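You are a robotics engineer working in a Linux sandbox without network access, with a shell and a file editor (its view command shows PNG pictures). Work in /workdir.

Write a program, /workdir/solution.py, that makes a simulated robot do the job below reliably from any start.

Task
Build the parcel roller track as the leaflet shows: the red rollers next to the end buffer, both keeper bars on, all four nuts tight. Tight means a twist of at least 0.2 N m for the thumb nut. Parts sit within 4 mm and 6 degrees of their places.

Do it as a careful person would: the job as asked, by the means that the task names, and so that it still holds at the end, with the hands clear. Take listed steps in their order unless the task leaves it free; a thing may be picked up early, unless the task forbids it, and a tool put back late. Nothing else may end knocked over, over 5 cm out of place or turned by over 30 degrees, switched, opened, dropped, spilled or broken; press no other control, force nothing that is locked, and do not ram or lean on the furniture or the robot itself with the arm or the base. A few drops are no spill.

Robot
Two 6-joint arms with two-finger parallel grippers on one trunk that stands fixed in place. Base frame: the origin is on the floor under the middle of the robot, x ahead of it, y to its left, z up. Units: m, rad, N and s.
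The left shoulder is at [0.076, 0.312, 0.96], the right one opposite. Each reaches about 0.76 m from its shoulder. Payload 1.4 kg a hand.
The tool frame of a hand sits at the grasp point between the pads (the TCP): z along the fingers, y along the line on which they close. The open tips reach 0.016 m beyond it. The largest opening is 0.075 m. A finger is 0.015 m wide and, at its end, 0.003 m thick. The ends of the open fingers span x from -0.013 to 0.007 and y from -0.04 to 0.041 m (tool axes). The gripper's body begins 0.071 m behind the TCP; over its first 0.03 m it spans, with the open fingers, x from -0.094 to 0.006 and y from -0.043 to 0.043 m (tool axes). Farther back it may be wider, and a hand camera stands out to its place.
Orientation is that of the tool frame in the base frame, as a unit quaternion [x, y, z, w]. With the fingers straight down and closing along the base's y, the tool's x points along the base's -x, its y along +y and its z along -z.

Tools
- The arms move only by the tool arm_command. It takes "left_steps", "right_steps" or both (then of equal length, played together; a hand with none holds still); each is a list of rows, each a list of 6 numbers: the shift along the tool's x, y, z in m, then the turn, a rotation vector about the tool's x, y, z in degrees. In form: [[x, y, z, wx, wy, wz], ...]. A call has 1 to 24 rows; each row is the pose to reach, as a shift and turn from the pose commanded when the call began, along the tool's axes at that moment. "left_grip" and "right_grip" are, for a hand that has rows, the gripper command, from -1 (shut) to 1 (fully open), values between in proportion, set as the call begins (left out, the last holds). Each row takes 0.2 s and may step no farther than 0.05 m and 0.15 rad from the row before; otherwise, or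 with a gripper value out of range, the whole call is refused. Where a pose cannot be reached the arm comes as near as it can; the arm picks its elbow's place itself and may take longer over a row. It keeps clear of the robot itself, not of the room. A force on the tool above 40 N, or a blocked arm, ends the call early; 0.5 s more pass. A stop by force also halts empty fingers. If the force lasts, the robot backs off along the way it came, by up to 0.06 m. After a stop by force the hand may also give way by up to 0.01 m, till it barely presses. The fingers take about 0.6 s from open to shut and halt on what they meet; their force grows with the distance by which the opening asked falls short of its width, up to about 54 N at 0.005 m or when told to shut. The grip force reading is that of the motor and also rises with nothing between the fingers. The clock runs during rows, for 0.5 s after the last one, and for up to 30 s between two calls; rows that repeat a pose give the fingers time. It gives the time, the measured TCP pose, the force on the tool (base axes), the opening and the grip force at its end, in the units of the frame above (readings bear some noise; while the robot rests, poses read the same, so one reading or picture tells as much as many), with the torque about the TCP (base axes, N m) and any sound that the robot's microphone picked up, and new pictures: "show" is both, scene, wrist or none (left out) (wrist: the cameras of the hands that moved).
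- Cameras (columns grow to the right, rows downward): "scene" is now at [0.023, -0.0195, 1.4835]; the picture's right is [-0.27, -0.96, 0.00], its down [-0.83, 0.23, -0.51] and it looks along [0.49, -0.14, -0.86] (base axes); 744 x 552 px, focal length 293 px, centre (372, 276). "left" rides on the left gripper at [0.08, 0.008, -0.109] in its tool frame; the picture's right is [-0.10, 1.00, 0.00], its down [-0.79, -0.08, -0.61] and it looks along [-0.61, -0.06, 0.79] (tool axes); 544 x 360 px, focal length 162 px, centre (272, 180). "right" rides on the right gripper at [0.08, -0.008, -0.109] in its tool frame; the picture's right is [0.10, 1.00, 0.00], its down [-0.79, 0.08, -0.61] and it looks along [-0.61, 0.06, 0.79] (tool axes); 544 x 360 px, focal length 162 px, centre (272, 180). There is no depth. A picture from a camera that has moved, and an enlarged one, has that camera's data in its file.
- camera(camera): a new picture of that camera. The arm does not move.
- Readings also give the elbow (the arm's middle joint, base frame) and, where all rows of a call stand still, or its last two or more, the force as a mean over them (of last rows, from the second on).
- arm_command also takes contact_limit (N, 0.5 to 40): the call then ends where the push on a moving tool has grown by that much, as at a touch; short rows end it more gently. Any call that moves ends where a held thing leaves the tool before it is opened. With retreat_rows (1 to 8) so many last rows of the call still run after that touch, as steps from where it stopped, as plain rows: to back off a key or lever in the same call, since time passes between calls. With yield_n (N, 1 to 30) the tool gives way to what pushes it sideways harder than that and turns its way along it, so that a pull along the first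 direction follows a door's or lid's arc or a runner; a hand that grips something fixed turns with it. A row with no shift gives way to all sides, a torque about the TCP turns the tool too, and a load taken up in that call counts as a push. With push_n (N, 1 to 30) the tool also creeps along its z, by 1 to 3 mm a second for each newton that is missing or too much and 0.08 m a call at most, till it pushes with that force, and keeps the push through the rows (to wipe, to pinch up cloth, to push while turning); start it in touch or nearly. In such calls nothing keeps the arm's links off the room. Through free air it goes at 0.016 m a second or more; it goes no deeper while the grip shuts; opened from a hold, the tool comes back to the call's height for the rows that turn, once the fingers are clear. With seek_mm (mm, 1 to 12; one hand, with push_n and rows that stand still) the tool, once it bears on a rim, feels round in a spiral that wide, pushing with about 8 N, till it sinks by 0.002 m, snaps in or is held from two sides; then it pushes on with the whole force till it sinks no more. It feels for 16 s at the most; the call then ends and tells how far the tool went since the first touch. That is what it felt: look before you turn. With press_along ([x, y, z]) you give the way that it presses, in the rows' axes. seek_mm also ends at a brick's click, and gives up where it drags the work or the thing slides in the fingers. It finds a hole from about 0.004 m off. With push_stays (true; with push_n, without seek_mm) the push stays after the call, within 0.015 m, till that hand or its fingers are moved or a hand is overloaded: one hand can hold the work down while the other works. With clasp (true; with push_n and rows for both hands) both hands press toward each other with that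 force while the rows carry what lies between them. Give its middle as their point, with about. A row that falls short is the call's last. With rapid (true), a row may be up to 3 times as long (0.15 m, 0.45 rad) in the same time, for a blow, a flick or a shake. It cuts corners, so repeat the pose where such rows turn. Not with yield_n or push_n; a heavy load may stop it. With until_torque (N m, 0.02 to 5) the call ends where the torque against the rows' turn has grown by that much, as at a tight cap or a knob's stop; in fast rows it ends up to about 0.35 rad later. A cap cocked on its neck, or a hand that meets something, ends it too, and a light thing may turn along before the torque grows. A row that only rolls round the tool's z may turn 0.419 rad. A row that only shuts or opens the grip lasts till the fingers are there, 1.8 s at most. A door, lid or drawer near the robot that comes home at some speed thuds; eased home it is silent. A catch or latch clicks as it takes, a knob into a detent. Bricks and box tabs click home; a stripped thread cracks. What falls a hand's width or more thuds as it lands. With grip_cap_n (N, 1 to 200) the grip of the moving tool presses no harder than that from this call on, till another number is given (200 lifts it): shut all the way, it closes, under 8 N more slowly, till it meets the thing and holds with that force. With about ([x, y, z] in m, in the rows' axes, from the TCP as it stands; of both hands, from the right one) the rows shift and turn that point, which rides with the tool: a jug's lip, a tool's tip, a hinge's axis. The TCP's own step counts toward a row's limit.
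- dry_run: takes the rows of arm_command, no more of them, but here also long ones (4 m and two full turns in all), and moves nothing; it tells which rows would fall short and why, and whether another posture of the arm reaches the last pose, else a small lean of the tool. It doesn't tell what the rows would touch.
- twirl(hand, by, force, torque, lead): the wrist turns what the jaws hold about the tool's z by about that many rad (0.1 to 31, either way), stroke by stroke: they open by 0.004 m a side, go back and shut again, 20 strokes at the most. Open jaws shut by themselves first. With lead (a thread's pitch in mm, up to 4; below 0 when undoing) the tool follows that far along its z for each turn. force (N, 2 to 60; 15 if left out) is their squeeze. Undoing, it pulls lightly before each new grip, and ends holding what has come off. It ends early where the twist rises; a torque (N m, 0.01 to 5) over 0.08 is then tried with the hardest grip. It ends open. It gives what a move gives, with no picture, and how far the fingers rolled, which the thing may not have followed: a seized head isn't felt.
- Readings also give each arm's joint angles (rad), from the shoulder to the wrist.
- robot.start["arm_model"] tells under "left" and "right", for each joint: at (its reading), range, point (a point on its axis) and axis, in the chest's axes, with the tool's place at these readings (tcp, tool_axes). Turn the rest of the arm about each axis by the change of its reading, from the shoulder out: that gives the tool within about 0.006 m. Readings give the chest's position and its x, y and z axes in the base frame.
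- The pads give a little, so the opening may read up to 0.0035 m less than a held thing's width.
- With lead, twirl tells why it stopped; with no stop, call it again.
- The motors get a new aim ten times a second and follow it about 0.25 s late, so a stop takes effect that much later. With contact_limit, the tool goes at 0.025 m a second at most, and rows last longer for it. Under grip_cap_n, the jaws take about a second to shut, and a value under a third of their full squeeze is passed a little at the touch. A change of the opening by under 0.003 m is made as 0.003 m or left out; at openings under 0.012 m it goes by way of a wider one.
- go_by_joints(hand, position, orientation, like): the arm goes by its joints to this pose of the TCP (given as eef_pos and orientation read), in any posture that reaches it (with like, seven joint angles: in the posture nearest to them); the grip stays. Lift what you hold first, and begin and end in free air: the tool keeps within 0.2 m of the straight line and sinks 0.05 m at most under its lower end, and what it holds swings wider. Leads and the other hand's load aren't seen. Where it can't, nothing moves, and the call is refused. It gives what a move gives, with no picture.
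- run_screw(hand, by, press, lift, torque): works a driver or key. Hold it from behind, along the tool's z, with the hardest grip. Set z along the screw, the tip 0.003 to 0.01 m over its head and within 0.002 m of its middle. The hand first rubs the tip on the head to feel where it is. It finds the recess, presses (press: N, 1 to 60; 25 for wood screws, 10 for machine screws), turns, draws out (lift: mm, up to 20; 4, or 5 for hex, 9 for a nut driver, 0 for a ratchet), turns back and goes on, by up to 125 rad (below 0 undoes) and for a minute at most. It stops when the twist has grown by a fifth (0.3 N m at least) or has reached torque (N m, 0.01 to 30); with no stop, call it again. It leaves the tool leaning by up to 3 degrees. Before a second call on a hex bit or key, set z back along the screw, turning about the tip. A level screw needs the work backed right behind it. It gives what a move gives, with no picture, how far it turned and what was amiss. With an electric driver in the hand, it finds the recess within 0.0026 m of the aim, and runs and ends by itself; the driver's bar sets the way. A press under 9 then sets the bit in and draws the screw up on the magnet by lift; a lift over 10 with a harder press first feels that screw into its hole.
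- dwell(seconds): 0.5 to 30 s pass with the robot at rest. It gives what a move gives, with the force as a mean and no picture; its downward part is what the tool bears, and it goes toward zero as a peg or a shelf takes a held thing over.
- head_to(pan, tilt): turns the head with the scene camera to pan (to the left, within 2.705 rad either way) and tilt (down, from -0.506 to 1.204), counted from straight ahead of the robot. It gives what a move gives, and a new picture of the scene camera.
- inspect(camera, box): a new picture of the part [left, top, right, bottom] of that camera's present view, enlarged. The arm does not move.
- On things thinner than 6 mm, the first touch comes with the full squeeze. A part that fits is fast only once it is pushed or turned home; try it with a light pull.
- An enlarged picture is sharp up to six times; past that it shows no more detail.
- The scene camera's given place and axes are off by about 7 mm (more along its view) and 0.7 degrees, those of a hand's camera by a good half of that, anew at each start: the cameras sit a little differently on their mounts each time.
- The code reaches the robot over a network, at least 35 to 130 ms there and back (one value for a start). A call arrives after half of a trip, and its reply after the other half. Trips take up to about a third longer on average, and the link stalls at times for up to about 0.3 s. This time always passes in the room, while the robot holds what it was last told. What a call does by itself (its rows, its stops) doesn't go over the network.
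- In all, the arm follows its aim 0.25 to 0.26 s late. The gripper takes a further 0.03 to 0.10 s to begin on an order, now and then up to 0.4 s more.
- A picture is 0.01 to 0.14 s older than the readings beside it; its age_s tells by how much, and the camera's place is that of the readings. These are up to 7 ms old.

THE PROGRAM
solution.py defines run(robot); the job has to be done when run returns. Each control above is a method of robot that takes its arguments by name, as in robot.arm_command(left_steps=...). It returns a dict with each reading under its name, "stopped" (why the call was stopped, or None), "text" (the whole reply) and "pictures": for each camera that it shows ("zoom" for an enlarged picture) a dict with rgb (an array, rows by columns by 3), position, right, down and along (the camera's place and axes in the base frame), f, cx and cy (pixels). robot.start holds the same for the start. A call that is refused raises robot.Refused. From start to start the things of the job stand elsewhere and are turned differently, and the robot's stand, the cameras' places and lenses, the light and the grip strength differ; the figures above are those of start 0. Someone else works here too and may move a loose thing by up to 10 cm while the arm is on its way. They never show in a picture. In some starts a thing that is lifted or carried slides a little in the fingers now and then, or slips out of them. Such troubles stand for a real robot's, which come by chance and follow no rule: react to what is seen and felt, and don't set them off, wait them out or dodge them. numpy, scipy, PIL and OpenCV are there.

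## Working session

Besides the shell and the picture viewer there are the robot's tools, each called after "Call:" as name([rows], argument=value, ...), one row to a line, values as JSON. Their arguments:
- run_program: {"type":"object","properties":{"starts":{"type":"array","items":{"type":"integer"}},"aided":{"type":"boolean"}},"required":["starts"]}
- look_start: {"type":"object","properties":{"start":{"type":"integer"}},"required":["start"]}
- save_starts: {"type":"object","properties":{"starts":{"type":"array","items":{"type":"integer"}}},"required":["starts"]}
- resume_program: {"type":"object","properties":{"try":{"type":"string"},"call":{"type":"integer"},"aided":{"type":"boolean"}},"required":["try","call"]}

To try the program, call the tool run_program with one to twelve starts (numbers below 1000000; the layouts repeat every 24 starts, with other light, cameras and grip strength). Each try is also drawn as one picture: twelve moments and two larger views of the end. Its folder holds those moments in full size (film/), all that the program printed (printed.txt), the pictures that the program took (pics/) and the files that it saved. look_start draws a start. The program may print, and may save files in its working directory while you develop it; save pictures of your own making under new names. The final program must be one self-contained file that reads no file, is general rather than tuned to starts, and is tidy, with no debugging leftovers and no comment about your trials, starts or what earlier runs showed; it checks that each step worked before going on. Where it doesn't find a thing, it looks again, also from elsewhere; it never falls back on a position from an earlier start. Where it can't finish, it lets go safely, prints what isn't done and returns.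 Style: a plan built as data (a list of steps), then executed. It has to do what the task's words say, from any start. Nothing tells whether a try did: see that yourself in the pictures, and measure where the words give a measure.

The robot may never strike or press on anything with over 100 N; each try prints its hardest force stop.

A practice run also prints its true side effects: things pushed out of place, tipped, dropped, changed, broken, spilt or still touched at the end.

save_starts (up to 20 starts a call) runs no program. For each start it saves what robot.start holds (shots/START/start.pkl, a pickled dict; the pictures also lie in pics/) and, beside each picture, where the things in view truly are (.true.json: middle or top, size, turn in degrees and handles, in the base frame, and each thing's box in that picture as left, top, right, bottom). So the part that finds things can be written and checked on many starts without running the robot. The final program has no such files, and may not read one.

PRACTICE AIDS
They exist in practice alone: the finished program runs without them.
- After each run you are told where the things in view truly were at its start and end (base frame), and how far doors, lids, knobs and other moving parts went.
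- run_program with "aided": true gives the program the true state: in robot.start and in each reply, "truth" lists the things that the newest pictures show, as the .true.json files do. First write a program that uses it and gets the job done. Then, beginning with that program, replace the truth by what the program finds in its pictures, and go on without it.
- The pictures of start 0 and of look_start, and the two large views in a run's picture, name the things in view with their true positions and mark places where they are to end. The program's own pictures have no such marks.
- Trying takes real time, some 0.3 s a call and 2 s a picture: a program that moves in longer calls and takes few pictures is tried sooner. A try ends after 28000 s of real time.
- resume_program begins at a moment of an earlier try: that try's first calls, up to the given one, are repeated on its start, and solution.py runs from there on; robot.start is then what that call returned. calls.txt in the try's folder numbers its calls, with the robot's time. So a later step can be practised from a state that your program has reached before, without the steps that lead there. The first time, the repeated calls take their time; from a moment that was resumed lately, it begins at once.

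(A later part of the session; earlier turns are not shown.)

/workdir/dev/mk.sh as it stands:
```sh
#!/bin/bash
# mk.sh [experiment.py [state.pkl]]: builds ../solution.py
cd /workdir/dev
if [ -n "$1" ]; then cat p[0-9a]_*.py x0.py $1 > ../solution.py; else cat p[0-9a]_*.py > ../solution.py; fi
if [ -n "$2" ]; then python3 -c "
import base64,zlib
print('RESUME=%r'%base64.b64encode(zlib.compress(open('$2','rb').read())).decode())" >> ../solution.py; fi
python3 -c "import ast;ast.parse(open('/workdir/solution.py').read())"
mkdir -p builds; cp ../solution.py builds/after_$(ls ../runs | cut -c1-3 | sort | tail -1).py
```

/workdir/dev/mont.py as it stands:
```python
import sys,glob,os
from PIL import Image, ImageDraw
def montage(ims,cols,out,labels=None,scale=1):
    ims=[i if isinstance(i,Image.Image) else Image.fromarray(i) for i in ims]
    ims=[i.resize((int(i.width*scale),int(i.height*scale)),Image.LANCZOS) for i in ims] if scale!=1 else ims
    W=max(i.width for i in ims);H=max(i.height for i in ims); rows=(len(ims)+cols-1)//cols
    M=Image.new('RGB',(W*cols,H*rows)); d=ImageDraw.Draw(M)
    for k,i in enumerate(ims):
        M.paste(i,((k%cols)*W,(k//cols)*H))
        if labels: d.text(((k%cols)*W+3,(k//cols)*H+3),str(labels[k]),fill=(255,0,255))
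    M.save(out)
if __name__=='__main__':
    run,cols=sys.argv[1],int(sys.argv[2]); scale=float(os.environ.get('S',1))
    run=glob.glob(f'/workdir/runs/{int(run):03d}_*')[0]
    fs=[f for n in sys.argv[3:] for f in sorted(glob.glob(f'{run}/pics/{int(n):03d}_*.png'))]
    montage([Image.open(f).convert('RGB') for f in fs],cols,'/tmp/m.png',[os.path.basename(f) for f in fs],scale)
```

```bash
cd /workdir/dev; export OMP_NUM_THREADS=1 OPENBLAS_NUM_THREADS=1; ./mk.sh; awk '$1>=520 && $1<=600' ../runs/034_start75/trace.txt | cut -c1-420; python3 rp.py 34:75:545 34:75:560
```

```text
 528  863.2   look r[ -0.0   0.5  -0.6   0.1  -0.1   0.1] frame 188/215 bar 31/32 bar 100/105 rack 0/0 nut 52/58
 530  866.0 STOP stopped in row 3 (right hand): the torque grew by the amount asked; the commanded pose is now the measured one
 534  868.1   look r[  0.3   0.7   0.5  -0.1   0.2   0.2] frame 223/262 bar 122/137 bar 96/99 rack 0/0 nut 155/188
 541  874.8   twist True 0.61 asked 0.50 h -0.5
 543  877.1 MARK thumb nut 3 on and tight
 546  885.4   look l[ -0.8   0.7  -0.5  -0.1   0.0  -0.0] frame 83/88 bar 0/0 bar 172/175 rack 145/188 nut 11/54
 546  885.4 TROUBLE the nut is not where it was (11 of 54 edge points)
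 546  885.4 MARK free hands
 548  889.2 survey missing ['nut'] frame(0.470 -0.114 0.740 -89) rack(0.547 0.212 0.740 95) rack(0.547 -0.485 0.740 98) buffer(0.683 -0.265 0.765 139) nut(0.404 0.238 0.749 9) | load ste ste ste ste ste ste red bar bar red nut nut
 550  896.5   look l[  1.2  -0.3   0.4   0.0  -0.3   0.2] bar 187/187 bar 180/190 rack 150/161
 553  903.0   look r[  1.1  -0.7   0.5  -0.1   0.1  -0.3] frame 114/137 bar 80/101 bar 127/130 rack 103/107
 556  912.3   look l[ -1.6  -0.4  -2.7  -0.2   0.2   0.0] frame 29/31 bar 1/2 bar 8/8 rack 222/232
 559  923.8   look r[ -0.3   1.3   0.4  -0.0   0.1   0.4] frame 107/118 bar 92/96 bar 70/72 rack 0/0
 562  931.1   look r[ -0.1  -0.6  -1.5   0.3   0.5   0.1] frame 217/241 bar 0/0 bar 296/308 rack 212/253 nut 37/247[ -1.2   4.9  -1.3 130.0  10.6 114.0]
 562  931.1 TROUBLE the nut is not where it was (37 of 247 edge points)
 562  931.1 MARK free hands
 564  936.4 survey missing ['nut'] frame(0.470 -0.114 0.740 -89) rack(0.547 0.212 0.740 95) rack(0.547 -0.485 0.740 98) buffer(0.683 -0.265 0.765 139) nut(0.403 0.238 0.749 9) | load ste ste ste ste ste ste red bar bar red nut nut
 566  943.7   look l[  1.4   0.0   0.9   0.2  -0.3   0.2] bar 190/190 bar 181/191 rack 138/162
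 569  949.5   look r[  1.2  -0.1   1.1  -0.1  -0.5  -0.3] frame 108/137 bar 84/103 bar 126/132 rack 102/107
 572  958.8   look l[ -0.4  -0.1   0.6  -0.4  -0.0  -0.2] frame 28/30 bar 0/0 bar 6/6 rack 221/233
 575  969.2   look r[ -0.6  -0.4   0.0  -0.1   0.1   0.1] frame 107/116 bar 89/91 bar 72/72 rack 0/0
 578  976.5   look r[ -0.4   0.9  -0.7   0.2   0.4   0.3] frame 234/266 bar 0/0 bar 291/301 rack 305/344 nut 30/143[  0.4   5.2   1.0  -2.4  -2.6 -92.0]
 578  976.5 TROUBLE the nut is not where it was (30 of 143 edge points)
 578  976.5 MARK free hands
 580  981.8 survey missing ['nut'] frame(0.470 -0.114 0.740 -89) rack(0.547 0.212 0.740 95) rack(0.547 -0.485 0.740 98) buffer(0.683 -0.265 0.765 138) nut(0.403 0.238 0.749 9) | load ste ste ste ste ste ste red bar bar red nut nut
 582  988.9   look l[  0.6  -0.5  -0.4   0.5   0.2  -0.0] bar 190/190 bar 180/189 rack 142/159
 585  996.2   look r[  0.9  -1.0   0.9  -0.2  -0.5  -0.5] frame 111/134 bar 81/98 bar 129/134 rack 98/101
 588 1005.9   look l[  0.2   0.1   1.0  -0.3  -0.1  -0.1] frame 27/29 bar 4/4 bar 9/9 rack 222/230
 591 1017.6   look r[ -0.5   0.1   0.5  -0.1   0.1   0.0] frame 104/117 bar 89/92 bar 71/73 rack 0/0
 594 1025.0   look r[ -0.2   0.7  -1.4   0.2   0.3   0.4] frame 211/237 bar 0/0 bar 299/312 rack 211/251 nut 36/245[ -2.0   3.6  -0.8 134.4  10.9 108.3]
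 594 1025.0 TROUBLE the nut is not where it was (36 of 245 edge points)
 594 1025.0 MARK free hands
 596 1030.3 survey missing ['nut'] frame(0.470 -0.114 0.740 -89) rack(0.547 0.212 0.740 95) rack(0.547 -0.485 0.740 98) buffer(0.683 -0.265 0.765 138) nut(0.403 0.238 0.749 9) | load ste ste ste ste ste ste red bar bar red nut nut
 598 1037.3   look l[  0.5   0.3  -0.4   0.3  -0.1   0.1] bar 190/190 bar 181/189 rack 143/159
 546    0.0   look l[ -0.8   0.7  -0.5  -0.1   0.0  -0.0] frame 83/88 bar 0/0 bar 172/175 rack 145/188 nut 11/54
 562    0.0   look r[ -0.1  -0.6  -1.5   0.3   0.5   0.1] frame 208/232 bar 0/0 bar 296/304 rack 211/251
```

View /tmp/m.png

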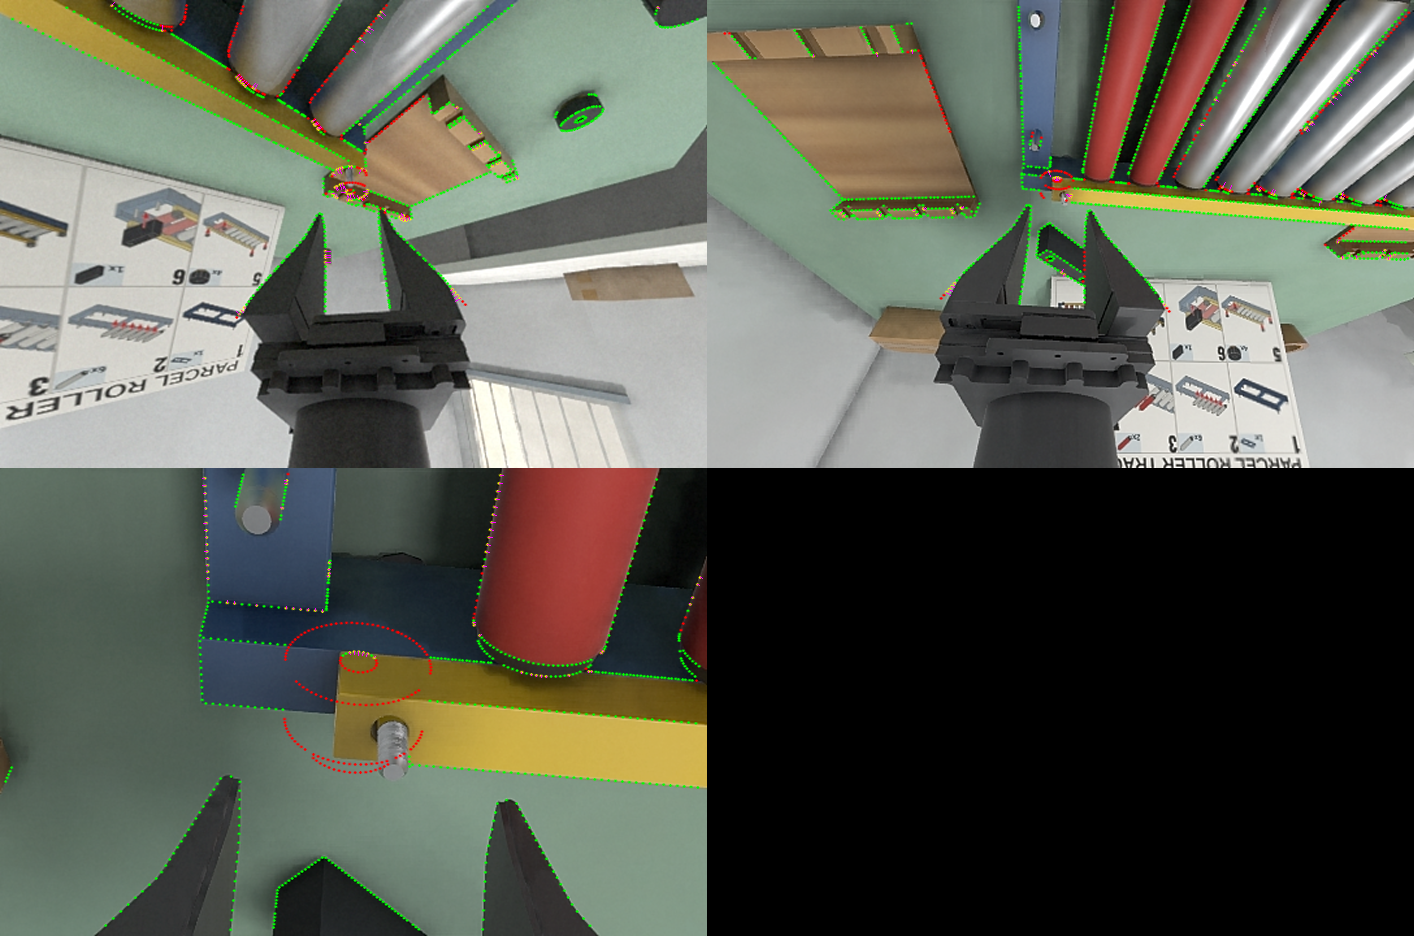

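```bash
cd /workdir/dev; grep -nE "survey|MARK|TROUBLE|examined|DROP|drop" ../runs/034_start75/trace.txt | awk -F: '{print $2 ":" $3}' | awk '$1>=330 && $1<=548' | cut -c1-420
```

```text
 417  636.2 MARK thumb nut 2 on and tight:
 424  647.1 DROP right [ 0.3327 -0.452   0.8077]:
 426  649.5 TROUBLE a move was stopped: let go for practice
 426  649.5 MARK free hands:
 429  652.8 survey missing ['nut'] frame(0.470 -0.114 0.740 -89) rack(0.547 0.212 0.740 95) rack(0.547 -0.485 0.740 98) buffer(0.683 -0.265 0.765 139) nut(0.382 -0.361 0.749 131) nut(0.404 0.238 0.749 9) | load ste ste ste ste ste ste red bar bar red nut:
 543  877.1 MARK thumb nut 3 on and tight:
 546  885.4 TROUBLE the nut is not where it was (11 of 54 edge points):
 546  885.4 MARK free hands:
 548  889.2 survey missing ['nut'] frame(0.470 -0.114 0.740 -89) rack(0.547 0.212 0.740 95) rack(0.547 -0.485 0.740 98) buffer(0.683 -0.265 0.765 139) nut(0.404 0.238 0.749 9) | load ste ste ste ste ste ste red bar bar red nut nut:
```

```bash
cd /workdir/dev; awk '$1>=426 && $1<=460' ../runs/034_start75/trace.txt | cut -c1-260; cat t_survey.py; cat lib.py | head -60; cat t_fall.py | head -60
```

```text
 426  649.5 SOUND None
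 426  649.5 TROUBLE a move was stopped: let go for practice
 426  649.5 MARK free hands
 429  652.8 survey missing ['nut'] frame(0.470 -0.114 0.740 -89) rack(0.547 0.212 0.740 95) rack(0.547 -0.485 0.740 98) buffer(0.683 -0.265 0.765 139) nut(0.382 -0.361 0.749 131) nut(0.404 0.238 0.749 9) | load ste ste ste ste ste ste red bar bar red nut
 431  659.3   look l[  0.6  -0.2   0.4  -0.3  -0.3   0.1] bar 197/198 bar 180/190 rack 141/155
 434  665.5   look r[  0.7  -0.1  -0.3  -0.1  -0.4  -0.1] frame 122/145 bar 102/123 bar 128/133 rack 97/101
 434  665.5 take nut(0.382 -0.361 0.749 131) right tilt 10
 436  672.0   look r[ -0.6   0.2   0.2  -0.2   0.1   0.2] frame 55/67 bar 21/23 bar 0/0 rack 211/214 nut 61/62
 440  676.3   taken [  0.0  -0.1  -0.6   0.1  -0.1  -0.1] 0.0253
 443  679.6   look r[ -0.3  -0.3  -0.6   0.1  -0.3   0.0] frame 176/196 bar 43/44 bar 108/111 rack 0/0 nut 44/52[  0.4   0.0   1.2  -0.4  -0.6   0.1]
 444  680.8   miss  -2.3   0.4  20.2 F [-2.6  0.   0. ]
 446  680.8   look r[  0.2   0.4   0.3   0.2   0.2   0.1] frame 182/211 bar 147/178 bar 108/112 rack 0/0 nut 133/162[  0.5   0.2  -0.9  -0.4  -1.1   0.1]
 447  682.3   miss   3.5   0.7  17.8 F [ 0.2 -0.8  1.6]
 449  684.4   miss   2.4   2.1  26.9 F [3.1 0.1 0.1]
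 451  684.4   look r[  0.1   0.1  -0.1  -0.0   0.1  -0.0] frame 172/207 bar 161/177 bar 104/110 rack 0/0 nut 131/156[  0.6  -0.2  -0.8   0.7   0.5  -0.1]
 452  686.2   miss  -1.8  -0.7  14.4 F [ 0.  -0.1  1.3]
 454  688.0   miss   0.5   1.5  25.2 F [-2.1 -0.1  0.1]
 456  688.0   look r[ -0.1   0.4   0.3  -0.1  -0.1   0.1] frame 179/209 bar 155/173 bar 110/113 rack 0/0 nut 124/155[ -0.1   0.1   0.1  -0.1  -0.2   0.0]
 457  689.6   miss   1.1   1.7  15.7 F [0.  0.3 0.3]
 459  691.5   miss   0.2   1.7  24.9 F [-0.3  0.1  0.2]
"""t_survey.py RUN:START ...: repeats the logged surveys with the present code."""
from looks import *
from rp import _time,_where
for spec in sys.argv[1:]:
    run,s=map(int,spec.split(':'))
    for o in looks(run,s):
        if o['kind']!='survey': continue
        j=job_from(o['before'],run,s,o['call']); t=_time.time(); note=''
        try: j.scene.survey()
        except (End,Trouble) as e: note=repr(e)
        old=job_from(o['after'],run,s,o['end'])
        diff=[]
        for p in j.scene.parts:
            d=min([length(p.p-q.p) for q in old.scene.all(p.kind)],default=9)
            if d>0.004: diff.append('+'+_where(p))
        for q in old.scene.parts:
            d=min([length(p.p-q.p) for p in j.scene.all(q.kind)],default=9)
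            if d>0.004: diff.append('-'+_where(q))
        print(spec,o['call'],'%.1fs'%(_time.time()-t),'missing',j.scene.missing(),'(was',old.scene.missing(),')',note,' '.join(diff),flush=True)
import glob as _g, os as _o
for _f in sorted(_g.glob(_o.path.dirname(_o.path.abspath(__file__))+'/p[0-9a]_*.py')):
    exec(compile(open(_f).read(),_f,'exec'))
np.set_printoptions(precision=4,suppress=True,linewidth=170)
import pickle
def load(n,name='log.pkl'):
    return pickle.load(open(_g.glob(f'/workdir/runs/{n:03d}_*/{name}')[0],'rb'))
def overlay(picture,things,mag=2,reach=4,wanted=None):
    placed=picture.place(things)
    owner,local,X,across,be,af,sg=visible_edges(picture,placed,[i for i,t in enumerate(things) if (t in wanted if wanted else t.kind not in('hand','finger'))],1)
    im=cv2.resize(np.clip((picture.rgb/255)**0.8*255,0,255).astype(np.uint8),None,fx=mag,fy=mag,interpolation=cv2.INTER_CUBIC)
    if len(owner):
        px=picture.project(X); found,ok=find_edges(picture,px,across,be,af,sg,1,reach)
        for p,f,o in zip(px,found,ok):
            c=(255,0,0) if not o else (0,255,0) if length(p-f)<1 else (255,255,0)
            cv2.circle(im,tuple(((p*mag-0.5)*16).astype(int)),12,c,-1,cv2.LINE_AA,4)
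            if o and length(p-f)>=1: cv2.line(im,tuple((p*mag).astype(int)),tuple((f*mag).astype(int)),(255,0,255))
    return im
from mont import montage
def loads(n,s): return pickle.load(open(f'/workdir/runs/{n:03d}_start{s}/log.pkl','rb'))
from rp import *
from rp import _time
import sys
old=Scene.good_trials
def gt(s,picture,kind,guesses,least,load=()):
    r=old(s,picture,kind,guesses,0 if least==0.35 else least,load)
    if least==0.35:
        for sc,g,_ in r[:8]: print('     %.2f'%sc,_where(g[0]),g[0].seen,g[0].sought)
    return [x for x in r if x[0]>least]
Scene.good_trials=gt
from rp import _where
ims=[]
for spec in sys.argv[1:]:
    run,s,c=map(int,spec.split(':'))
    j=at(run,s,c); t=_time.time()
    try: j.scene.survey()
    except End as e: print(e)
    print('%.1f s'%(_time.time()-t))
    ims.append(overlay(j.shots[-1],j.scene.things,mag=1.3))
montage(ims,min(2,len(ims)),'/tmp/m.png')
```

```bash
cd /workdir/dev; cat > t_att.py <<'E'
import glob,re,sys,collections
import numpy as np
rows=[]
for d in sorted(sum([glob.glob(f'../runs/{int(r):03d}_*') for r in sys.argv[1:]],[])):
    try: L=open(d+'/trace.txt').read().splitlines()
    except: continue
    cur=None
    for l in L:
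        if 'MARK' in l:
            if 'free hands' in l: 
                if cur: cur['rec']+=1
                continue
            cur=dict(d=d.split('/')[-1],name=l.split('MARK ')[1],m=[],rec=0,t=float(l.split()[1])); 
            if rows and rows[-1]['d']==cur['d']: rows[-1]['dur']=cur['t']-rows[-1]['t']
            rows.append(cur)
        elif ' miss ' in l and cur:
            v=l.split('miss')[1].split('F')[0].split(); cur['m'].append([float(x) for x in v])
        elif ' look ' in l and cur: cur['m'].append(None)
by=collections.defaultdict(list)
for r in rows:
    if 'nut' in r['name'] or 'buffer' in r['name'][:12] or 'keeper' in r['name']:
        groups=[];g=[]
        for m in r['m']:
            if m is None:
                if g: groups.append(g)
                g=[]
            else: g.append(m)
        if g: groups.append(g)
        by[r['name']].append((len(groups)-1,r['rec'],r.get('dur',0),r['d'],groups))
for k,v in by.items():
    print(k,' '.join(str(a)+'!'*b for a,b,*_ in v),' mean dur %.0f'%np.mean([x[2] for x in v]))
E
python3 t_att.py 24 27 32 34
```

```text
near keeper bar 1 2 1 3 3 2 3 2 2 3 1 3 1 3 1 1 1 3 1 1 1 2 1 1 1 5 1 5 1 1!  mean dur 39
far keeper bar 1 1 3 -1!!!!! 13!! 1 3 2 6! 5 5 3 3 2 1 -1!!!!! 1 1 2 1 2 3 1 1 2! 4 5! 1 1 2  mean dur 42
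thumb nut 1 on and tight 2 4 2 2 1 1 2 2 2 1 6 4 4 2! 3 3 2 2 2 3 2! 2 2 2! 2! 2! 2 3  mean dur 215
thumb nut 2 on and tight 4 3 2 1 3 2 1! 2 2 2 1 1 2 1 6 2 2 1 2! 1 2 2 5! 2 1 1 2 2!!  mean dur 212
thumb nut 3 on and tight 4 3 2 3 1 3 6 2 8! 3 6 10 9 4 3 10 2 10 1 1 1 1 -1!!!!!! 6!! 6 3 2!! 3  mean dur 191
thumb nut 4 on and tight 3 2 2 3 6 1 4 3 -1!!!!! 3 4 6 1 3 1 1 2 3 1 -1!!!!! 1 2  mean dur 199
end buffer 2 1 1 1 1 1 1 1 3 1 1 2 2 1 1 1 2 1 2 2  mean dur 33
```

```bash
cd /workdir/dev; cat >> t_att.py <<'E'
for k,v in by.items():
    for a,b,dur,d,groups in v:
        if a>=6 and 'nut' in k:
            print(d,k)
            for g in groups[1:]: print('    ',' | '.join('%5.1f %5.1f %5.1f'%tuple(m) for m in g))
E
python3 t_att.py 24 27 32 34 | tail -n +8
```

```text
024_start35 thumb nut 1 on and tight
      -1.3   0.2  14.7 |  -0.2   0.3  12.5 |   2.3  -2.0  27.5
      -0.6   1.9  13.6 |   0.8  -0.8  24.4
      -0.2  -0.6  16.3 |   1.9  -1.0  11.9 |   1.8  -2.0  11.4 |   0.6  -0.9  23.9
       1.5  -1.1  20.4 |   0.9   1.1  11.1 |   0.4  -0.2  10.6 |   0.6   0.4  24.3
      -0.0  -0.0  18.6 |   0.9  -0.7  12.0 |   2.2  -1.3  26.5
       0.7  -0.2  17.7 |   0.4  -0.0   5.3
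027_start52 thumb nut 2 on and tight
       1.5   0.7  17.9 |   1.1  -0.1  26.1
      -0.1   2.3  16.0 |  -0.1   1.1  23.3
       0.3   1.2  18.3 |   1.9  -0.7  10.3 |   1.9   0.8  10.1 |   2.1   1.4  27.5
      -2.0   0.4  14.1 |  -0.6  -0.8  11.5 |  -0.8   0.1  10.7 |   1.1   0.7  23.9
       0.0   0.7  18.3 |   0.6   0.0  11.2 |   0.8   0.2  10.7 |   1.8   0.6  26.2
      -0.2   0.8  16.0 |  -0.1   0.3   5.0
024_start31 thumb nut 3 on and tight
      -2.2  -2.1  15.3 |   0.3  -2.0  26.5
      -1.3  -0.6  14.0 |  -1.0  -0.5  12.9 |  -1.3   0.2  18.4
      -1.2  -0.4  14.1 |   0.6  -3.1  11.6 |   1.3  -0.8  10.8 |  -1.0  -0.4  24.6
       1.0  -0.8  16.9 |   0.9   0.0  12.6 |  -1.4   2.1  18.2
       0.4  -1.2  16.1 |   0.9  -0.4  12.5 |   0.0  -1.0  25.0
      -1.6  -0.5  14.9 |  -1.4   1.2   7.6
024_start33 thumb nut 3 on and tight
      -1.3  -0.8  14.3 |   1.2   0.7  26.9
       0.1  -1.2  14.0 |   0.4  -0.4  12.0 |   0.5  -0.7  24.6
      -0.5  -1.0  16.4 |   3.1   1.0  13.5 |   0.8  -1.0  25.4
       0.6  -1.0  17.7 |  -0.2   0.4   8.9
      -1.6  -0.7  20.5
      -1.1  -1.8  16.0 |   0.8  -0.3  25.8
       2.0   1.7  22.7 |  -0.0   0.8  28.4
       0.1   0.1  16.5 |  -0.4  -0.1   6.0
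024_start35 thumb nut 3 on and tight
      -1.5  -0.8  16.2 |  -2.8   0.7  16.7
       0.0  -0.9  17.3 |   1.2  -1.4  12.6 |   2.0  -2.1  30.7
      -1.3   0.9  16.1 |  -0.1   1.4  11.3 |   0.2   0.4  11.7 |   0.7  -0.3  26.8
      -0.2  -0.4  13.8 |  -0.5  -1.1  12.7 |   1.7   0.8  23.2
       1.4   2.5  19.4 |   0.9  -0.4  24.4
      -0.8  -0.2  15.0 |  -0.3   0.1   9.8 |  -0.5   1.5   5.3
027_start48 thumb nut 3 on and tight
       1.1  -0.8  21.6 |   1.0  -0.4  12.2 |   0.1  -0.7  25.4
      -0.1   0.2  16.1 |   0.7  -0.1  12.8 |  -0.5   2.7  19.8
       0.3   0.7  20.2 |   1.6  -1.9  12.9 |  -0.5   0.8  19.3
      -0.9  -1.4  15.1 |   0.7   0.8  12.1 |  -1.1   2.9  16.1
       0.5  -0.6  17.7 |   2.3  -1.0  13.0 |  -0.9   1.1  20.1
       0.5  -0.0  17.0 |   0.7  -1.0  12.7 |  -1.0   0.4  21.1
       0.8   0.5  17.9 |   0.3  -0.3  13.1 |   2.0   3.3  23.7
      -0.3   0.4  15.3 |   2.1   0.3  12.6 |   0.4  -3.9  27.0
       0.0  -0.0  13.9 |   0.2  -0.3  13.1 |  -0.9   1.2  23.0
       1.2  -1.2  18.7 |  -0.8   0.0   5.8
027_start49 thumb nut 3 on and tight
      -0.1  -1.0  15.1 |  -0.2  -0.1  13.7 |  -1.9   1.9  18.0
      -1.4  -1.1  13.3 |   0.5  -0.9  11.9 |   0.3  -0.0  11.2 |  -0.8   1.5  20.0
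       1.0  -0.4  18.2 |   1.0  -0.1  13.0 |   0.1  -1.4  24.4
      -0.0   0.9  14.1 |  -0.6  -0.5  13.6 |  -2.3   3.2  16.8
      -0.3  -0.5  13.6 |   0.2   0.1  13.0 |  -0.4   0.0  22.4
       0.5   0.5  17.3 |  -0.5  -0.1  12.7 |  -0.7  -0.2  23.7
       0.5   0.5  16.6 |   0.6  -0.2  13.3 |  -0.3   3.3  18.9
      -0.1  -0.0  15.0 |  -0.1   0.1  13.7 |  -1.5  -1.4  21.6
       0.8   0.8  14.2 |  -0.9  -0.3   7.2
027_start53 thumb nut 3 on and tight
      -0.8   1.7  14.3 |   0.3  -0.8  22.4
      -0.3   1.3  15.6 |   1.5  -1.2  12.7 |  -2.1  -0.9  20.9
       1.1   0.1  19.7 |   0.8  -0.3  13.3 |   0.9  -1.0  28.2
      -0.3   0.5  13.9 |  -0.0   0.4  13.0 |  -0.3   0.9  21.6
       0.3  -1.6  22.0 |   0.3   0.1  13.2 |  -2.0   1.2  18.4
      -0.6  -1.3  13.4 |   0.2  -0.6  13.2 |  -0.0  -3.1  29.6
      -0.7   1.4  13.6 |   0.2   0.6  13.2 |  -1.9   1.4  15.0
       0.3  -0.6  19.0 |   0.5   0.1  13.0 |  -2.2  -1.2  23.1
       0.4   1.0  14.1 |  -0.2   0.2  12.5 |  -0.1  -0.6  24.1
      -0.6   0.5  15.4 |   1.2   1.8  11.5 |  -0.4  -0.9   5.9
027_start55 thumb nut 3 on and tight
      -0.7  -0.3  15.7 |  -0.7  -0.2  12.7 |  -0.1  -1.2  22.2
      -2.5  -2.2  12.9 |  -2.9   1.3  15.7
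       0.1  -1.2  17.4 |  -0.7   0.1  12.4 |  -1.9  -2.4  17.9
      -0.8   0.1  13.9 |  -1.2   0.5  12.0 |   0.8  -0.3  24.1
      -0.8  -0.7  14.2 |  -0.9  -0.2  13.4 |  -2.1  -0.4  19.4
      -1.2  -2.2  13.6 |  -1.4  -1.6  12.1 |  -1.2  -2.2  21.9
      -1.3   0.1  14.6 |  -0.2  -0.4  13.0 |  -2.3   0.2  16.3
       0.2  -1.5  19.3 |   0.3   0.4  12.7 |  -1.6  -2.3  22.8
      -0.6   0.3  13.1 |  -2.0   0.1  11.4 |  -1.9   0.6   9.8 |   1.3  -0.7  22.5
      -1.3  -0.9  13.8 |  -2.1   0.9   5.8
034_start79 thumb nut 3 on and tight
      -0.1  -1.2  15.8 |  -1.2  -0.9  12.6 |  -2.4   0.3  16.3
       0.6  -1.5  17.5 |  -0.7  -0.7  13.1 |  -0.7  -1.2  22.4
      -1.5   0.5  12.9 |  -1.0  -0.0  12.5 |  -2.6   1.0  16.9
       1.3   0.2  18.5 |  -0.8   0.8  12.5 |  -0.8   0.9  20.8
      -0.8   1.5  13.1 |  -1.7   2.0  10.9 |  -1.9   2.2  10.7 |  -1.4   0.9  16.9
      -0.8  -1.5  13.6 |  -0.1  -0.6  13.0
034_start80 thumb nut 3 on and tight
      -0.8   1.4  13.9 |  -1.1   0.3  20.7
       0.9  -1.2  18.0 |   0.9  -0.1  11.9 |   0.9  -0.4  11.8 |  -0.5   0.4  21.6
       1.7  -1.1  19.1 |   1.8  -0.4  12.5 |   0.1   0.6  24.7
      -1.1   0.4  14.1 |   2.4  -0.6  11.7 |   1.9  -1.2  12.3 |   1.2   1.6  20.6
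       0.2  -2.2  22.0 |  -0.6  -0.3  12.9 |   0.9   0.1  24.0
      -0.7   1.5  13.2 |  -0.8  -2.0   9.6 |  -0.0   0.9   6.4
024_start29 thumb nut 4 on and tight
      -1.6  -1.4  14.5 |  -0.9   0.2  20.6
       0.6  -0.5  18.8 |   1.3   1.5  13.1 |   0.4   1.8  25.1
      -0.3   0.7  19.6 |   2.2  -0.8  12.2 |   0.3  -0.8  24.8
       1.3  -0.7  22.8 |  -0.1   0.5  11.7 |   0.5   0.7  11.4 |   0.1   2.0  23.8
      -0.2  -1.2  15.7 |   1.6   0.7  12.8 |   1.4  -0.3  26.1
       1.1  -0.0  19.0 |   0.3  -0.5   6.7
027_start48 thumb nut 4 on and tight
       0.9   1.4  16.8 |   0.1   0.8  22.2
       0.5   0.3  19.8 |   1.6  -0.1  12.5 |   0.5   0.6  23.7
      -0.3   1.1  17.0 |   1.2   0.2  12.4 |  -0.9  -0.6  23.1
       0.5   0.5  17.1 |   1.0   0.7  12.9 |   0.4   2.6  24.8
       1.4   0.6  21.8 |   0.6   0.3  12.0 |   1.0  -0.0  11.5 |   1.7   0.0  27.0
      -0.2  -0.0  15.2 |  -1.2   1.4   7.5
```

```bash
cd /workdir/dev; awk '/MARK thumb nut 3/{f=1} /MARK thumb nut 4/{f=0} f' ../runs/034_start79/trace.txt | head -50 | cut -c1-220; awk '/MARK thumb nut 3/{f=1} /MARK thumb nut 4/{f=0} f' ../runs/027_start53/trace.txt | head -52 | cut -c1-220
```

```text
 565  885.4 MARK thumb nut 3 on and tight
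 565  885.4 take nut(0.388 0.146 0.750 14) left tilt 30
 568  893.6   look l[ -1.7   0.0   0.1   0.1  -0.0  -0.1] frame 71/83 bar 192/201 bar 37/57 rack 84/116 nut 47/47
 571  896.8   taken [  2.0  -0.5   1.3   0.0  -0.1   0.0] 0.0257
 574  900.7   look l[ -7.9   2.2  -2.6   0.2   0.3   0.2] frame 93/97[  1.5   0.3   0.0   0.0   0.0   0.1] bar 0/1 bar 181/189 rack 118/168[  2.5  -1.2  -0.0   0.0   0.0   0.1] nut 48/54[ -0.8  -0.2   0.6  -0.3   1.4   0
 575  902.2   miss  -1.3  -0.5  19.2 F [-2.5  2.3  0.3]
 577  902.2   look l[ -0.7   1.4   0.2  -0.2   0.1   0.0] frame 99/116 bar 0/4 bar 252/278 rack 251/307 nut 186/204[  1.4   0.1  -2.1   0.2  -0.8  -0.1]
 578  903.6   miss  -0.1  -1.2  15.8 F [-7.   3.9 -1.3]
 579  904.6   miss  -1.2  -0.9  12.6 F [-1.4  0.2  4.1]
 581  906.8   miss  -2.4   0.3  16.3 F [-1.2  1.7  0.5]
 583  906.8   look l[ -2.0  -1.2  -0.8   0.1   0.1  -0.2] frame 107/127 bar 0/7 bar 277/303 rack 238/294 nut 190/202[  0.1  -0.0  -0.2   0.0  -0.1  -0.0]
 584  908.1   miss   0.6  -1.5  17.5 F [-4.1  1.2 -0.1]
 585  909.1   miss  -0.7  -0.7  13.1 F [ 7.1 -4.6  3. ]
 587  911.2   miss  -0.7  -1.2  22.4 F [ 5.2 -2.1 -0.4]
 589  911.2   look l[ -1.2   1.0  -0.8  -0.1   0.1  -0.1] frame 97/117 bar 0/1 bar 250/269 rack 256/312 nut 196/204[ -0.1   0.0  -0.0  -0.0  -0.0   0.0]
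 590  912.5   miss  -1.5   0.5  12.9 F [ 2.9 -1.4  0. ]
 591  913.3   miss  -1.0  -0.0  12.5 F [ 5.6 -3.6  2.1]
 593  915.5   miss  -2.6   1.0  16.9 F [-0.4 -0.7 -0.7]
 595  915.5   look l[ -0.4  -0.7   0.4  -0.0  -0.0   0.0] frame 83/101 bar 0/2 bar 254/279 rack 241/294 nut 200/205[ -0.0  -0.0   0.0   0.0  -0.0  -0.0]
 596  916.8   miss   1.3   0.2  18.5 F [ 3.8 -2.8  0.2]
 597  917.7   miss  -0.8   0.8  12.5 F [ 2.4 -1.   5.5]
 599  919.9   miss  -0.8   0.9  20.8 F [ 0.3 -0.3  0.4]
 601  919.9   look l[ -0.2   2.6  -0.3  -0.0   0.0   0.2] frame 81/103 bar 0/0 bar 241/263 rack 257/313 nut 194/203[ -0.0   0.0  -0.1  -0.0   0.4   0.0]
 602  921.2   miss  -0.8   1.5  13.1 F [ 4.9 -3.1  0.1]
 603  921.9   miss  -1.7   2.0  10.9 F [-4.   1.6  1.5]
 604  922.7   miss  -1.9   2.2  10.7 F [ 0.6 -0.4  4.7]
 606  924.9   miss  -1.4   0.9  16.9 F [-3.2  2.   0.3]
 608  924.9   look l[ -0.6  -1.9   0.5   0.1  -0.3  -0.3] frame 96/117 bar 0/3 bar 198/286 rack 222/294 nut 192/204[ -0.0  -0.0  -0.0   0.0  -0.1  -0.0]
 609  926.2   miss  -0.8  -1.5  13.6 F [-4.8  2.4 -1. ]
 610  926.9   miss  -0.1  -0.6  13.0 F [-6.1  4.3 -1. ]
 611  928.1 TROUBLE a move was cut short at the end of the arm's reach
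 611  928.1 MARK free hands
 612  928.9 TROUBLE a move was cut short at the end of the arm's reach
 613  931.4 STOP stopped in row 3 (left hand): the force on the tool changed by as much as was asked; the commanded pose now lies on the row's line, as far along as th
 616  934.3 TROUBLE a move was cut short at the end of the arm's reach
 616  934.3 MARK free hands
 618  937.7 survey missing [] frame(0.463 -0.116 0.741 -89) rack(0.530 -0.494 0.741 -110) rack(0.541 0.236 0.741 57) buffer(0.690 -0.315 0.766 176) nut(0.409 -0.390 0.750 0) | load ste ste ste ste red ste ste red bar bar
 620  944.5   look l[  2.5   0.2   1.6  -0.2  -0.1   0.2] frame 75/80 bar 0/0 bar 177/180 nut 53/53 rack 150/205
 627  955.0   look l[  0.6  -1.2  -0.7   0.5  -0.0  -0.0] frame 114/130 bar 77/78 bar 29/30 nut 51/51 rack 153/157
 629  959.6   look l[  1.1   1.0   1.9  -0.6  -0.2  -0.1] frame 81/86 bar 0/0 bar 194/199 nut 53/55 rack 142/192
 645  996.2   look l[  0.2   0.2  -0.4   0.2  -0.1   0.0] frame 60/97 bar 0/3 bar 195/197 nut 50/51 rack 137/186
 662 1040.6   look l[  0.0  -0.3   0.3  -0.2   0.2  -0.1] frame 36/54 bar 0/5 bar 192/196 nut 49/51 rack 131/184
 679 1087.2   look l[ -0.2   0.0   0.3  -0.0  -0.1   0.0] frame 40/59 bar 0/7 bar 187/194 nut 51/51 rack 130/181
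 696 1133.6   look l[ -0.2  -0.0  -0.2   0.2   0.0  -0.1] frame 36/45 bar 0/8 bar 188/192 nut 47/49 rack 126/178
 701 1139.3 STOP stopped in row 4 (left hand): the torque grew by the amount asked; the commanded pose is now the measured one
 705 1141.6   look l[  1.4  -0.0  -0.5   0.2   0.1   0.2] frame 101/109 bar 0/0 bar 250/288 nut 193/209 rack 342/400
 713 1148.9   twist True 0.53 asked 0.47 h 0.2
 468  739.1 MARK thumb nut 3 on and tight
 468  739.1 take nut(0.348 0.130 0.749 5) left tilt 30
 471  747.0   look l[ -1.7   0.6  -0.7   0.8   0.7  -0.1] frame 72/100 rack 82/108 bar 183/199 bar 22/40 nut 52/52
 473  749.5   taken [ -0.4   0.0   0.5   0.2  -0.2  -0.4] 0.0252
 476  753.2   look l[ -1.1  -1.8   0.5  -0.7  -0.5  -0.3] frame 90/96 rack 176/223 bar 0/0 bar 196/200 nut 51/60[ -2.1  -0.2   1.9  -0.0   1.7   0.0]
 477  754.3   miss  -0.0   1.0  23.0 F [ 6.1 -2.7  0.1]
 479  754.3   look l[  0.8   1.7  -0.6   0.1   0.2   0.2] frame 83/106 rack 409/457 bar 0/0 bar 244/255 nut 192/206[  2.1   0.1  -3.0   0.1  -0.9  -0.0]
 480  755.6   miss  -0.8   1.7  14.3 F [-7.9  4.3 -0.6]
 482  757.5   miss   0.3  -0.8  22.4 F [ 8.7 -5.2  1. ]
 484  757.5   look l[  0.4  -0.1  -1.0  -0.0   0.3   0.0] frame 74/77 rack 398/462 bar 0/0 bar 205/264 nut 192/207[  0.0   0.0  -0.0   0.0  -0.0  -0.0]
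 485  759.0   miss  -0.3   1.3  15.6 F [ 7.3 -5.1 -0.1]
 486  760.0   miss   1.5  -1.2  12.7 F [ 3.2 -0.8  2.2]
 488  762.3   miss  -2.1  -0.9  20.9 F [-7.9  5.1 -0.9]
 490  762.3   look l[ -0.4   0.0   1.5   0.1  -0.5   0.0] frame 60/76 rack 410/458 bar 0/0 bar 251/267 nut 186/206[  0.0  -0.0  -0.0  -0.0   0.0   0.0]
 491  763.7   miss   1.1   0.1  19.7 F [ 1.3 -0.1  0.2]
 492  764.6   miss   0.8  -0.3  13.3 F [ 1.3 -1.5  5.7]
 494  766.6   miss   0.9  -1.0  28.2 F [ 4.8 -3.8  0.1]
 496  766.6   look l[ -0.9  -1.9  -0.2  -0.1   0.1  -0.1] frame 88/104 rack 408/466 bar 0/0 bar 227/239 nut 191/207[ -0.0  -0.0   0.0  -0.0   0.0   0.0]
 497  768.1   miss  -0.3   0.5  13.9 F [ 1.7 -1.4  0.2]
 498  768.8   miss  -0.0   0.4  13.0 F [ 0.3 -1.2  7.1]
 500  771.0   miss  -0.3   0.9  21.6 F [-7.4  5.8 -0.7]
 502  771.0   look l[  0.8   2.1  -0.1   0.1  -0.3   0.0] frame 69/86 rack 411/456 bar 0/0 bar 217/258 nut 191/208[  0.0   0.0  -0.1  -0.0   0.1   0.0]
 503  772.3   miss   0.3  -1.6  22.0 F [ 2.1 -2.2  2. ]
 504  773.3   miss   0.3   0.1  13.2 F [ 2.4 -3.   5.1]
 506  775.4   miss  -2.0   1.2  18.4 F [-7.1  3.7 -0.7]
 508  775.4   look l[ -0.7  -2.2   0.1  -0.0   0.2  -0.1] frame 59/78 rack 399/447 bar 0/0 bar 271/286 nut 193/209[  0.0   0.0  -0.1  -0.0   0.1   0.0]
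 509  776.9   miss  -0.6  -1.3  13.4 F [-6.6  3.6 -1.3]
 510  777.7   miss   0.2  -0.6  13.2 F [ 6.8 -4.6  2.3]
 512  779.6   miss  -0.0  -3.1  29.6 F [ 4.6 -2.8  0.2]
 514  779.6   look l[  0.0   0.1  -0.3  -0.1   0.2  -0.1] frame 85/110 rack 412/468 bar 0/0 bar 215/226 nut 195/210[ -0.1  -0.0   0.1   0.0  -0.0  -0.0]
 515  781.1   miss  -0.7   1.4  13.6 F [ 1.4 -0.4  0.2]
 516  781.9   miss   0.2   0.6  13.2 F [ 3.1 -1.7  4.7]
 518  784.0   miss  -1.9   1.4  15.0 F [ 1.4 -1.2 -0.6]
 520  784.0   look l[  1.0   2.0   0.1   0.1  -0.0   0.3] frame 87/113 rack 386/437 bar 0/0 bar 273/285 nut 190/210[  0.0   0.0  -0.0   0.0  -0.0  -0.0]
 521  785.4   miss   0.3  -0.6  19.0 F [-1.2  0.5 -0.4]
 522  786.3   miss   0.5   0.1  13.0 F [ 4.7 -3.6  4.9]
 524  788.2   miss  -2.2  -1.2  23.1 F [ 0.6 -0.6  0.4]
 526  788.2   look l[ -0.7  -1.7   0.2  -0.0  -0.1  -0.1] frame 78/94 rack 399/453 bar 0/0 bar 257/274 nut 191/209[  0.0  -0.0  -0.1  -0.0   0.0   0.0]
 527  789.6   miss   0.4   1.0  14.1 F [ 2.1 -1.2 -0.2]
 528  790.3   miss  -0.2   0.2  12.5 F [ 2.5 -1.7  3.9]
 530  792.4   miss  -0.1  -0.6  24.1 F [ 4.8 -3.   0.4]
 532  792.4   look l[  0.7   1.1  -0.1  -0.1   0.1   0.2] frame 103/108 rack 405/465 bar 0/0 bar 208/253 nut 192/209[ -0.0  -0.0   0.1  -0.0  -0.0   0.0]
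 533  793.7   miss  -0.6   0.5  15.4 F [ 4.  -1.8  0.8]
 534  794.7   miss   1.2   1.8  11.5 F [ 6.5 -4.4  1. ]
 535  795.5   miss  -0.4  -0.9   5.9 F [-0.6  1.   3.2]
 535  795.5   let go nut 
 538  797.2   look l[ -0.0   1.0  -0.6   0.1  -0.2  -0.0] frame 94/98 rack 153/210 bar 0/0 bar 179/184 nut 55/62
 543  805.5   look l[  0.7   0.3  -0.8   1.4  -0.5   0.1] frame 117/136 rack 113/115 bar 83/86 bar 21/23 nut 60/62
 545  810.0   look l[ -0.4   0.0   1.0  -1.4   0.5  -0.2] frame 92/96 rack 164/217 bar 0/0 bar 187/191 nut 61/63
 562  847.9   look l[ -0.3  -0.4   0.6  -0.0  -0.2   0.0] frame 98/102 rack 153/209 bar 0/0 bar 187/192 nut 64/65
 580  893.1   look l[  0.4   0.2   0.0   0.0  -0.1   0.1] frame 94/99 rack 151/208 bar 0/0 bar 183/188 nut 64/67
 602  943.7   look l[ -0.2  -0.0  -0.2  -0.1   0.1  -0.1] frame 96/96 rack 152/209 bar 0/0 bar 178/183 nut 64/66
```

```bash
cd /workdir/dev; cat looks.py; ls -la looks_all.pkl; ls /tmp/looks* 2>/dev/null | head; grep -l -i "backlash\|play" *.py old/* 2>/dev/null; cat reg.py
```

```text
"""looks.py RUN START: replays the whole try and stores the state before and after every look and survey."""
from rp import *
import sys
def build(run,start):
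    d=folder(run,start); L=log_of(run,start); out=[]
    G={}; exec(compile(open(d+'/solution.py').read(),'solution','exec'),G); G['mark']=lambda *a:None; G['_TRACE'][0]=open('/dev/null','w')
    r=G['Logged'](Fake(L,L['base'])); r.state=pickle.load(open(f"{d}/state_{L['base']}.pkl",'rb')); r.start=r.state['start']; r.base=L['base']
    j=G['make'](r); G['PLAN']=G['PLAN'][[e[0] for e in G['PLAN']].index(L['marks'][0][1]):]
    for name in ('look','survey'):
        def new(s,*a,old=getattr(G['Scene'],name),name=name,**k):
            st=pickle.dumps(G['state_of'](j)); call=r._r.i
            z=(a[1] if len(a)>1 else k.get('zoom_on')) if name=='look' else None; zi=None if z is None else s.parts.index(z)
            res=old(s,*a,**k)
            out.append(dict(kind=name,call=call,end=r._r.i,before=pickle.loads(st),after=pickle.loads(pickle.dumps(G['state_of'](j))),hands=[j.hands.index(h) for h in a[0]] if a else [],zoom=zi))
            return res
        setattr(G['Scene'],name,new)
    try:
        with contextlib.redirect_stdout(io.StringIO()): G['work'](j)
    except End as e: print(e)
    os.makedirs('/tmp/states',exist_ok=True)
    for o in out: pickle.dump(o['before'],open(f"/tmp/states/{run}_{start}_{o['call']}.pkl",'wb'))
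    pickle.dump(out,open(f'{d}/looks.pkl','wb')); print(run,start,len(out))
def looks(run,start): return pickle.load(open(f'{folder(run,start)}/looks.pkl','rb'))
def job_from(st,run,start,call,trace=False):
    os.makedirs('/tmp/states',exist_ok=True)
    L=log_of(run,start); _TRACE[0]=sys.stdout if trace else open('/dev/null','w')
    r=Logged(Fake(L,call)); r.state=st; r.start=st['start']; r.base=call
    j=make(r); shots=j.shots=[]; old=j.body.developed
    def developed(*a,**k): shots.append(old(*a,**k)); return shots[-1]
    j.body.developed=developed
    return j
from rp import _TRACE
if __name__=='__main__':
    for s in sys.argv[2:]: build(int(sys.argv[1]),int(s))
-rw-r--r-- 1 agent agent 438072 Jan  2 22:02 looks_all.pkl
/tmp/looks.pkl
/tmp/looks27.txt
e10.py
e13.py
e16.py
e7.py
e9.py
looks.py
p6_robot.py
p7_scene.py
p8_moves.py
p9_job.py
replay.py
rp.py
t_d.py
t_g.py
x1.py
old/sol009.py
"""reg.py RUN:START[:kind] ...: repeats the logged looks with the present code; tells where the result differs."""
from looks import *
def main(spec):
    run,s,*kind=spec.split(':'); run,s=int(run),int(s); sh=[]; n=0; t=0
    for o in looks(run,s):
        if o['kind']!='look': continue
        j=job_from(o['before'],run,s,o['call']); hands=[j.hands[i] for i in o['hands']]
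        if kind and not any(p.kind==kind[0] and p.grips for p in j.scene.parts): continue
        before=[p.local for p in j.scene.parts]; t0=_time.time()
        j.scene.look(hands,None if o['zoom'] is None else j.scene.parts[o['zoom']]); t+=_time.time()-t0; n+=1
        old=job_from(o['after'],run,s,o['end']); txt=''
        for i in o['hands']:
            g=gap(inv(old.scene.frame.T)@old.hands[i].T,inv(j.scene.frame.T)@j.hands[i].T)
            if length(g[:3])>0.002 and length(j.hands[i].p-j.scene.frame.p)<0.26: txt+=' hand ['+fmt(g)+']'
        for p,q,b in zip(j.scene.parts,old.scene.parts,before):
            if p.grips or p.kind=='frame' and p.sought>30 or p.local is not b and min(length(p.p-h.p) for h in hands)<0.06:
                sh.append((p.kind+'*'*bool(p.grips),q.share,p.share))
                if p.share<0.55 or p.grips and (length(gap(q.local,p.local)[:3])>0.0015 or kind): txt+=' %s %d/%d (was %d/%d) [%s]'%(p.kind+'*'*bool(p.grips),p.seen,p.sought,q.seen,q.sought,fmt(gap(b,p.local)))
        if txt: print(s,o['call'],txt)
    print(spec,'%.2f s a look'%(t/max(n,1)),' '.join('%s %.2f>%.2f'%(k,*np.mean([x[1:] for x in sh if x[0]==k],0)) for k in sorted({x[0] for x in sh})))
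from rp import _time
for spec in sys.argv[1:]: main(spec)
```

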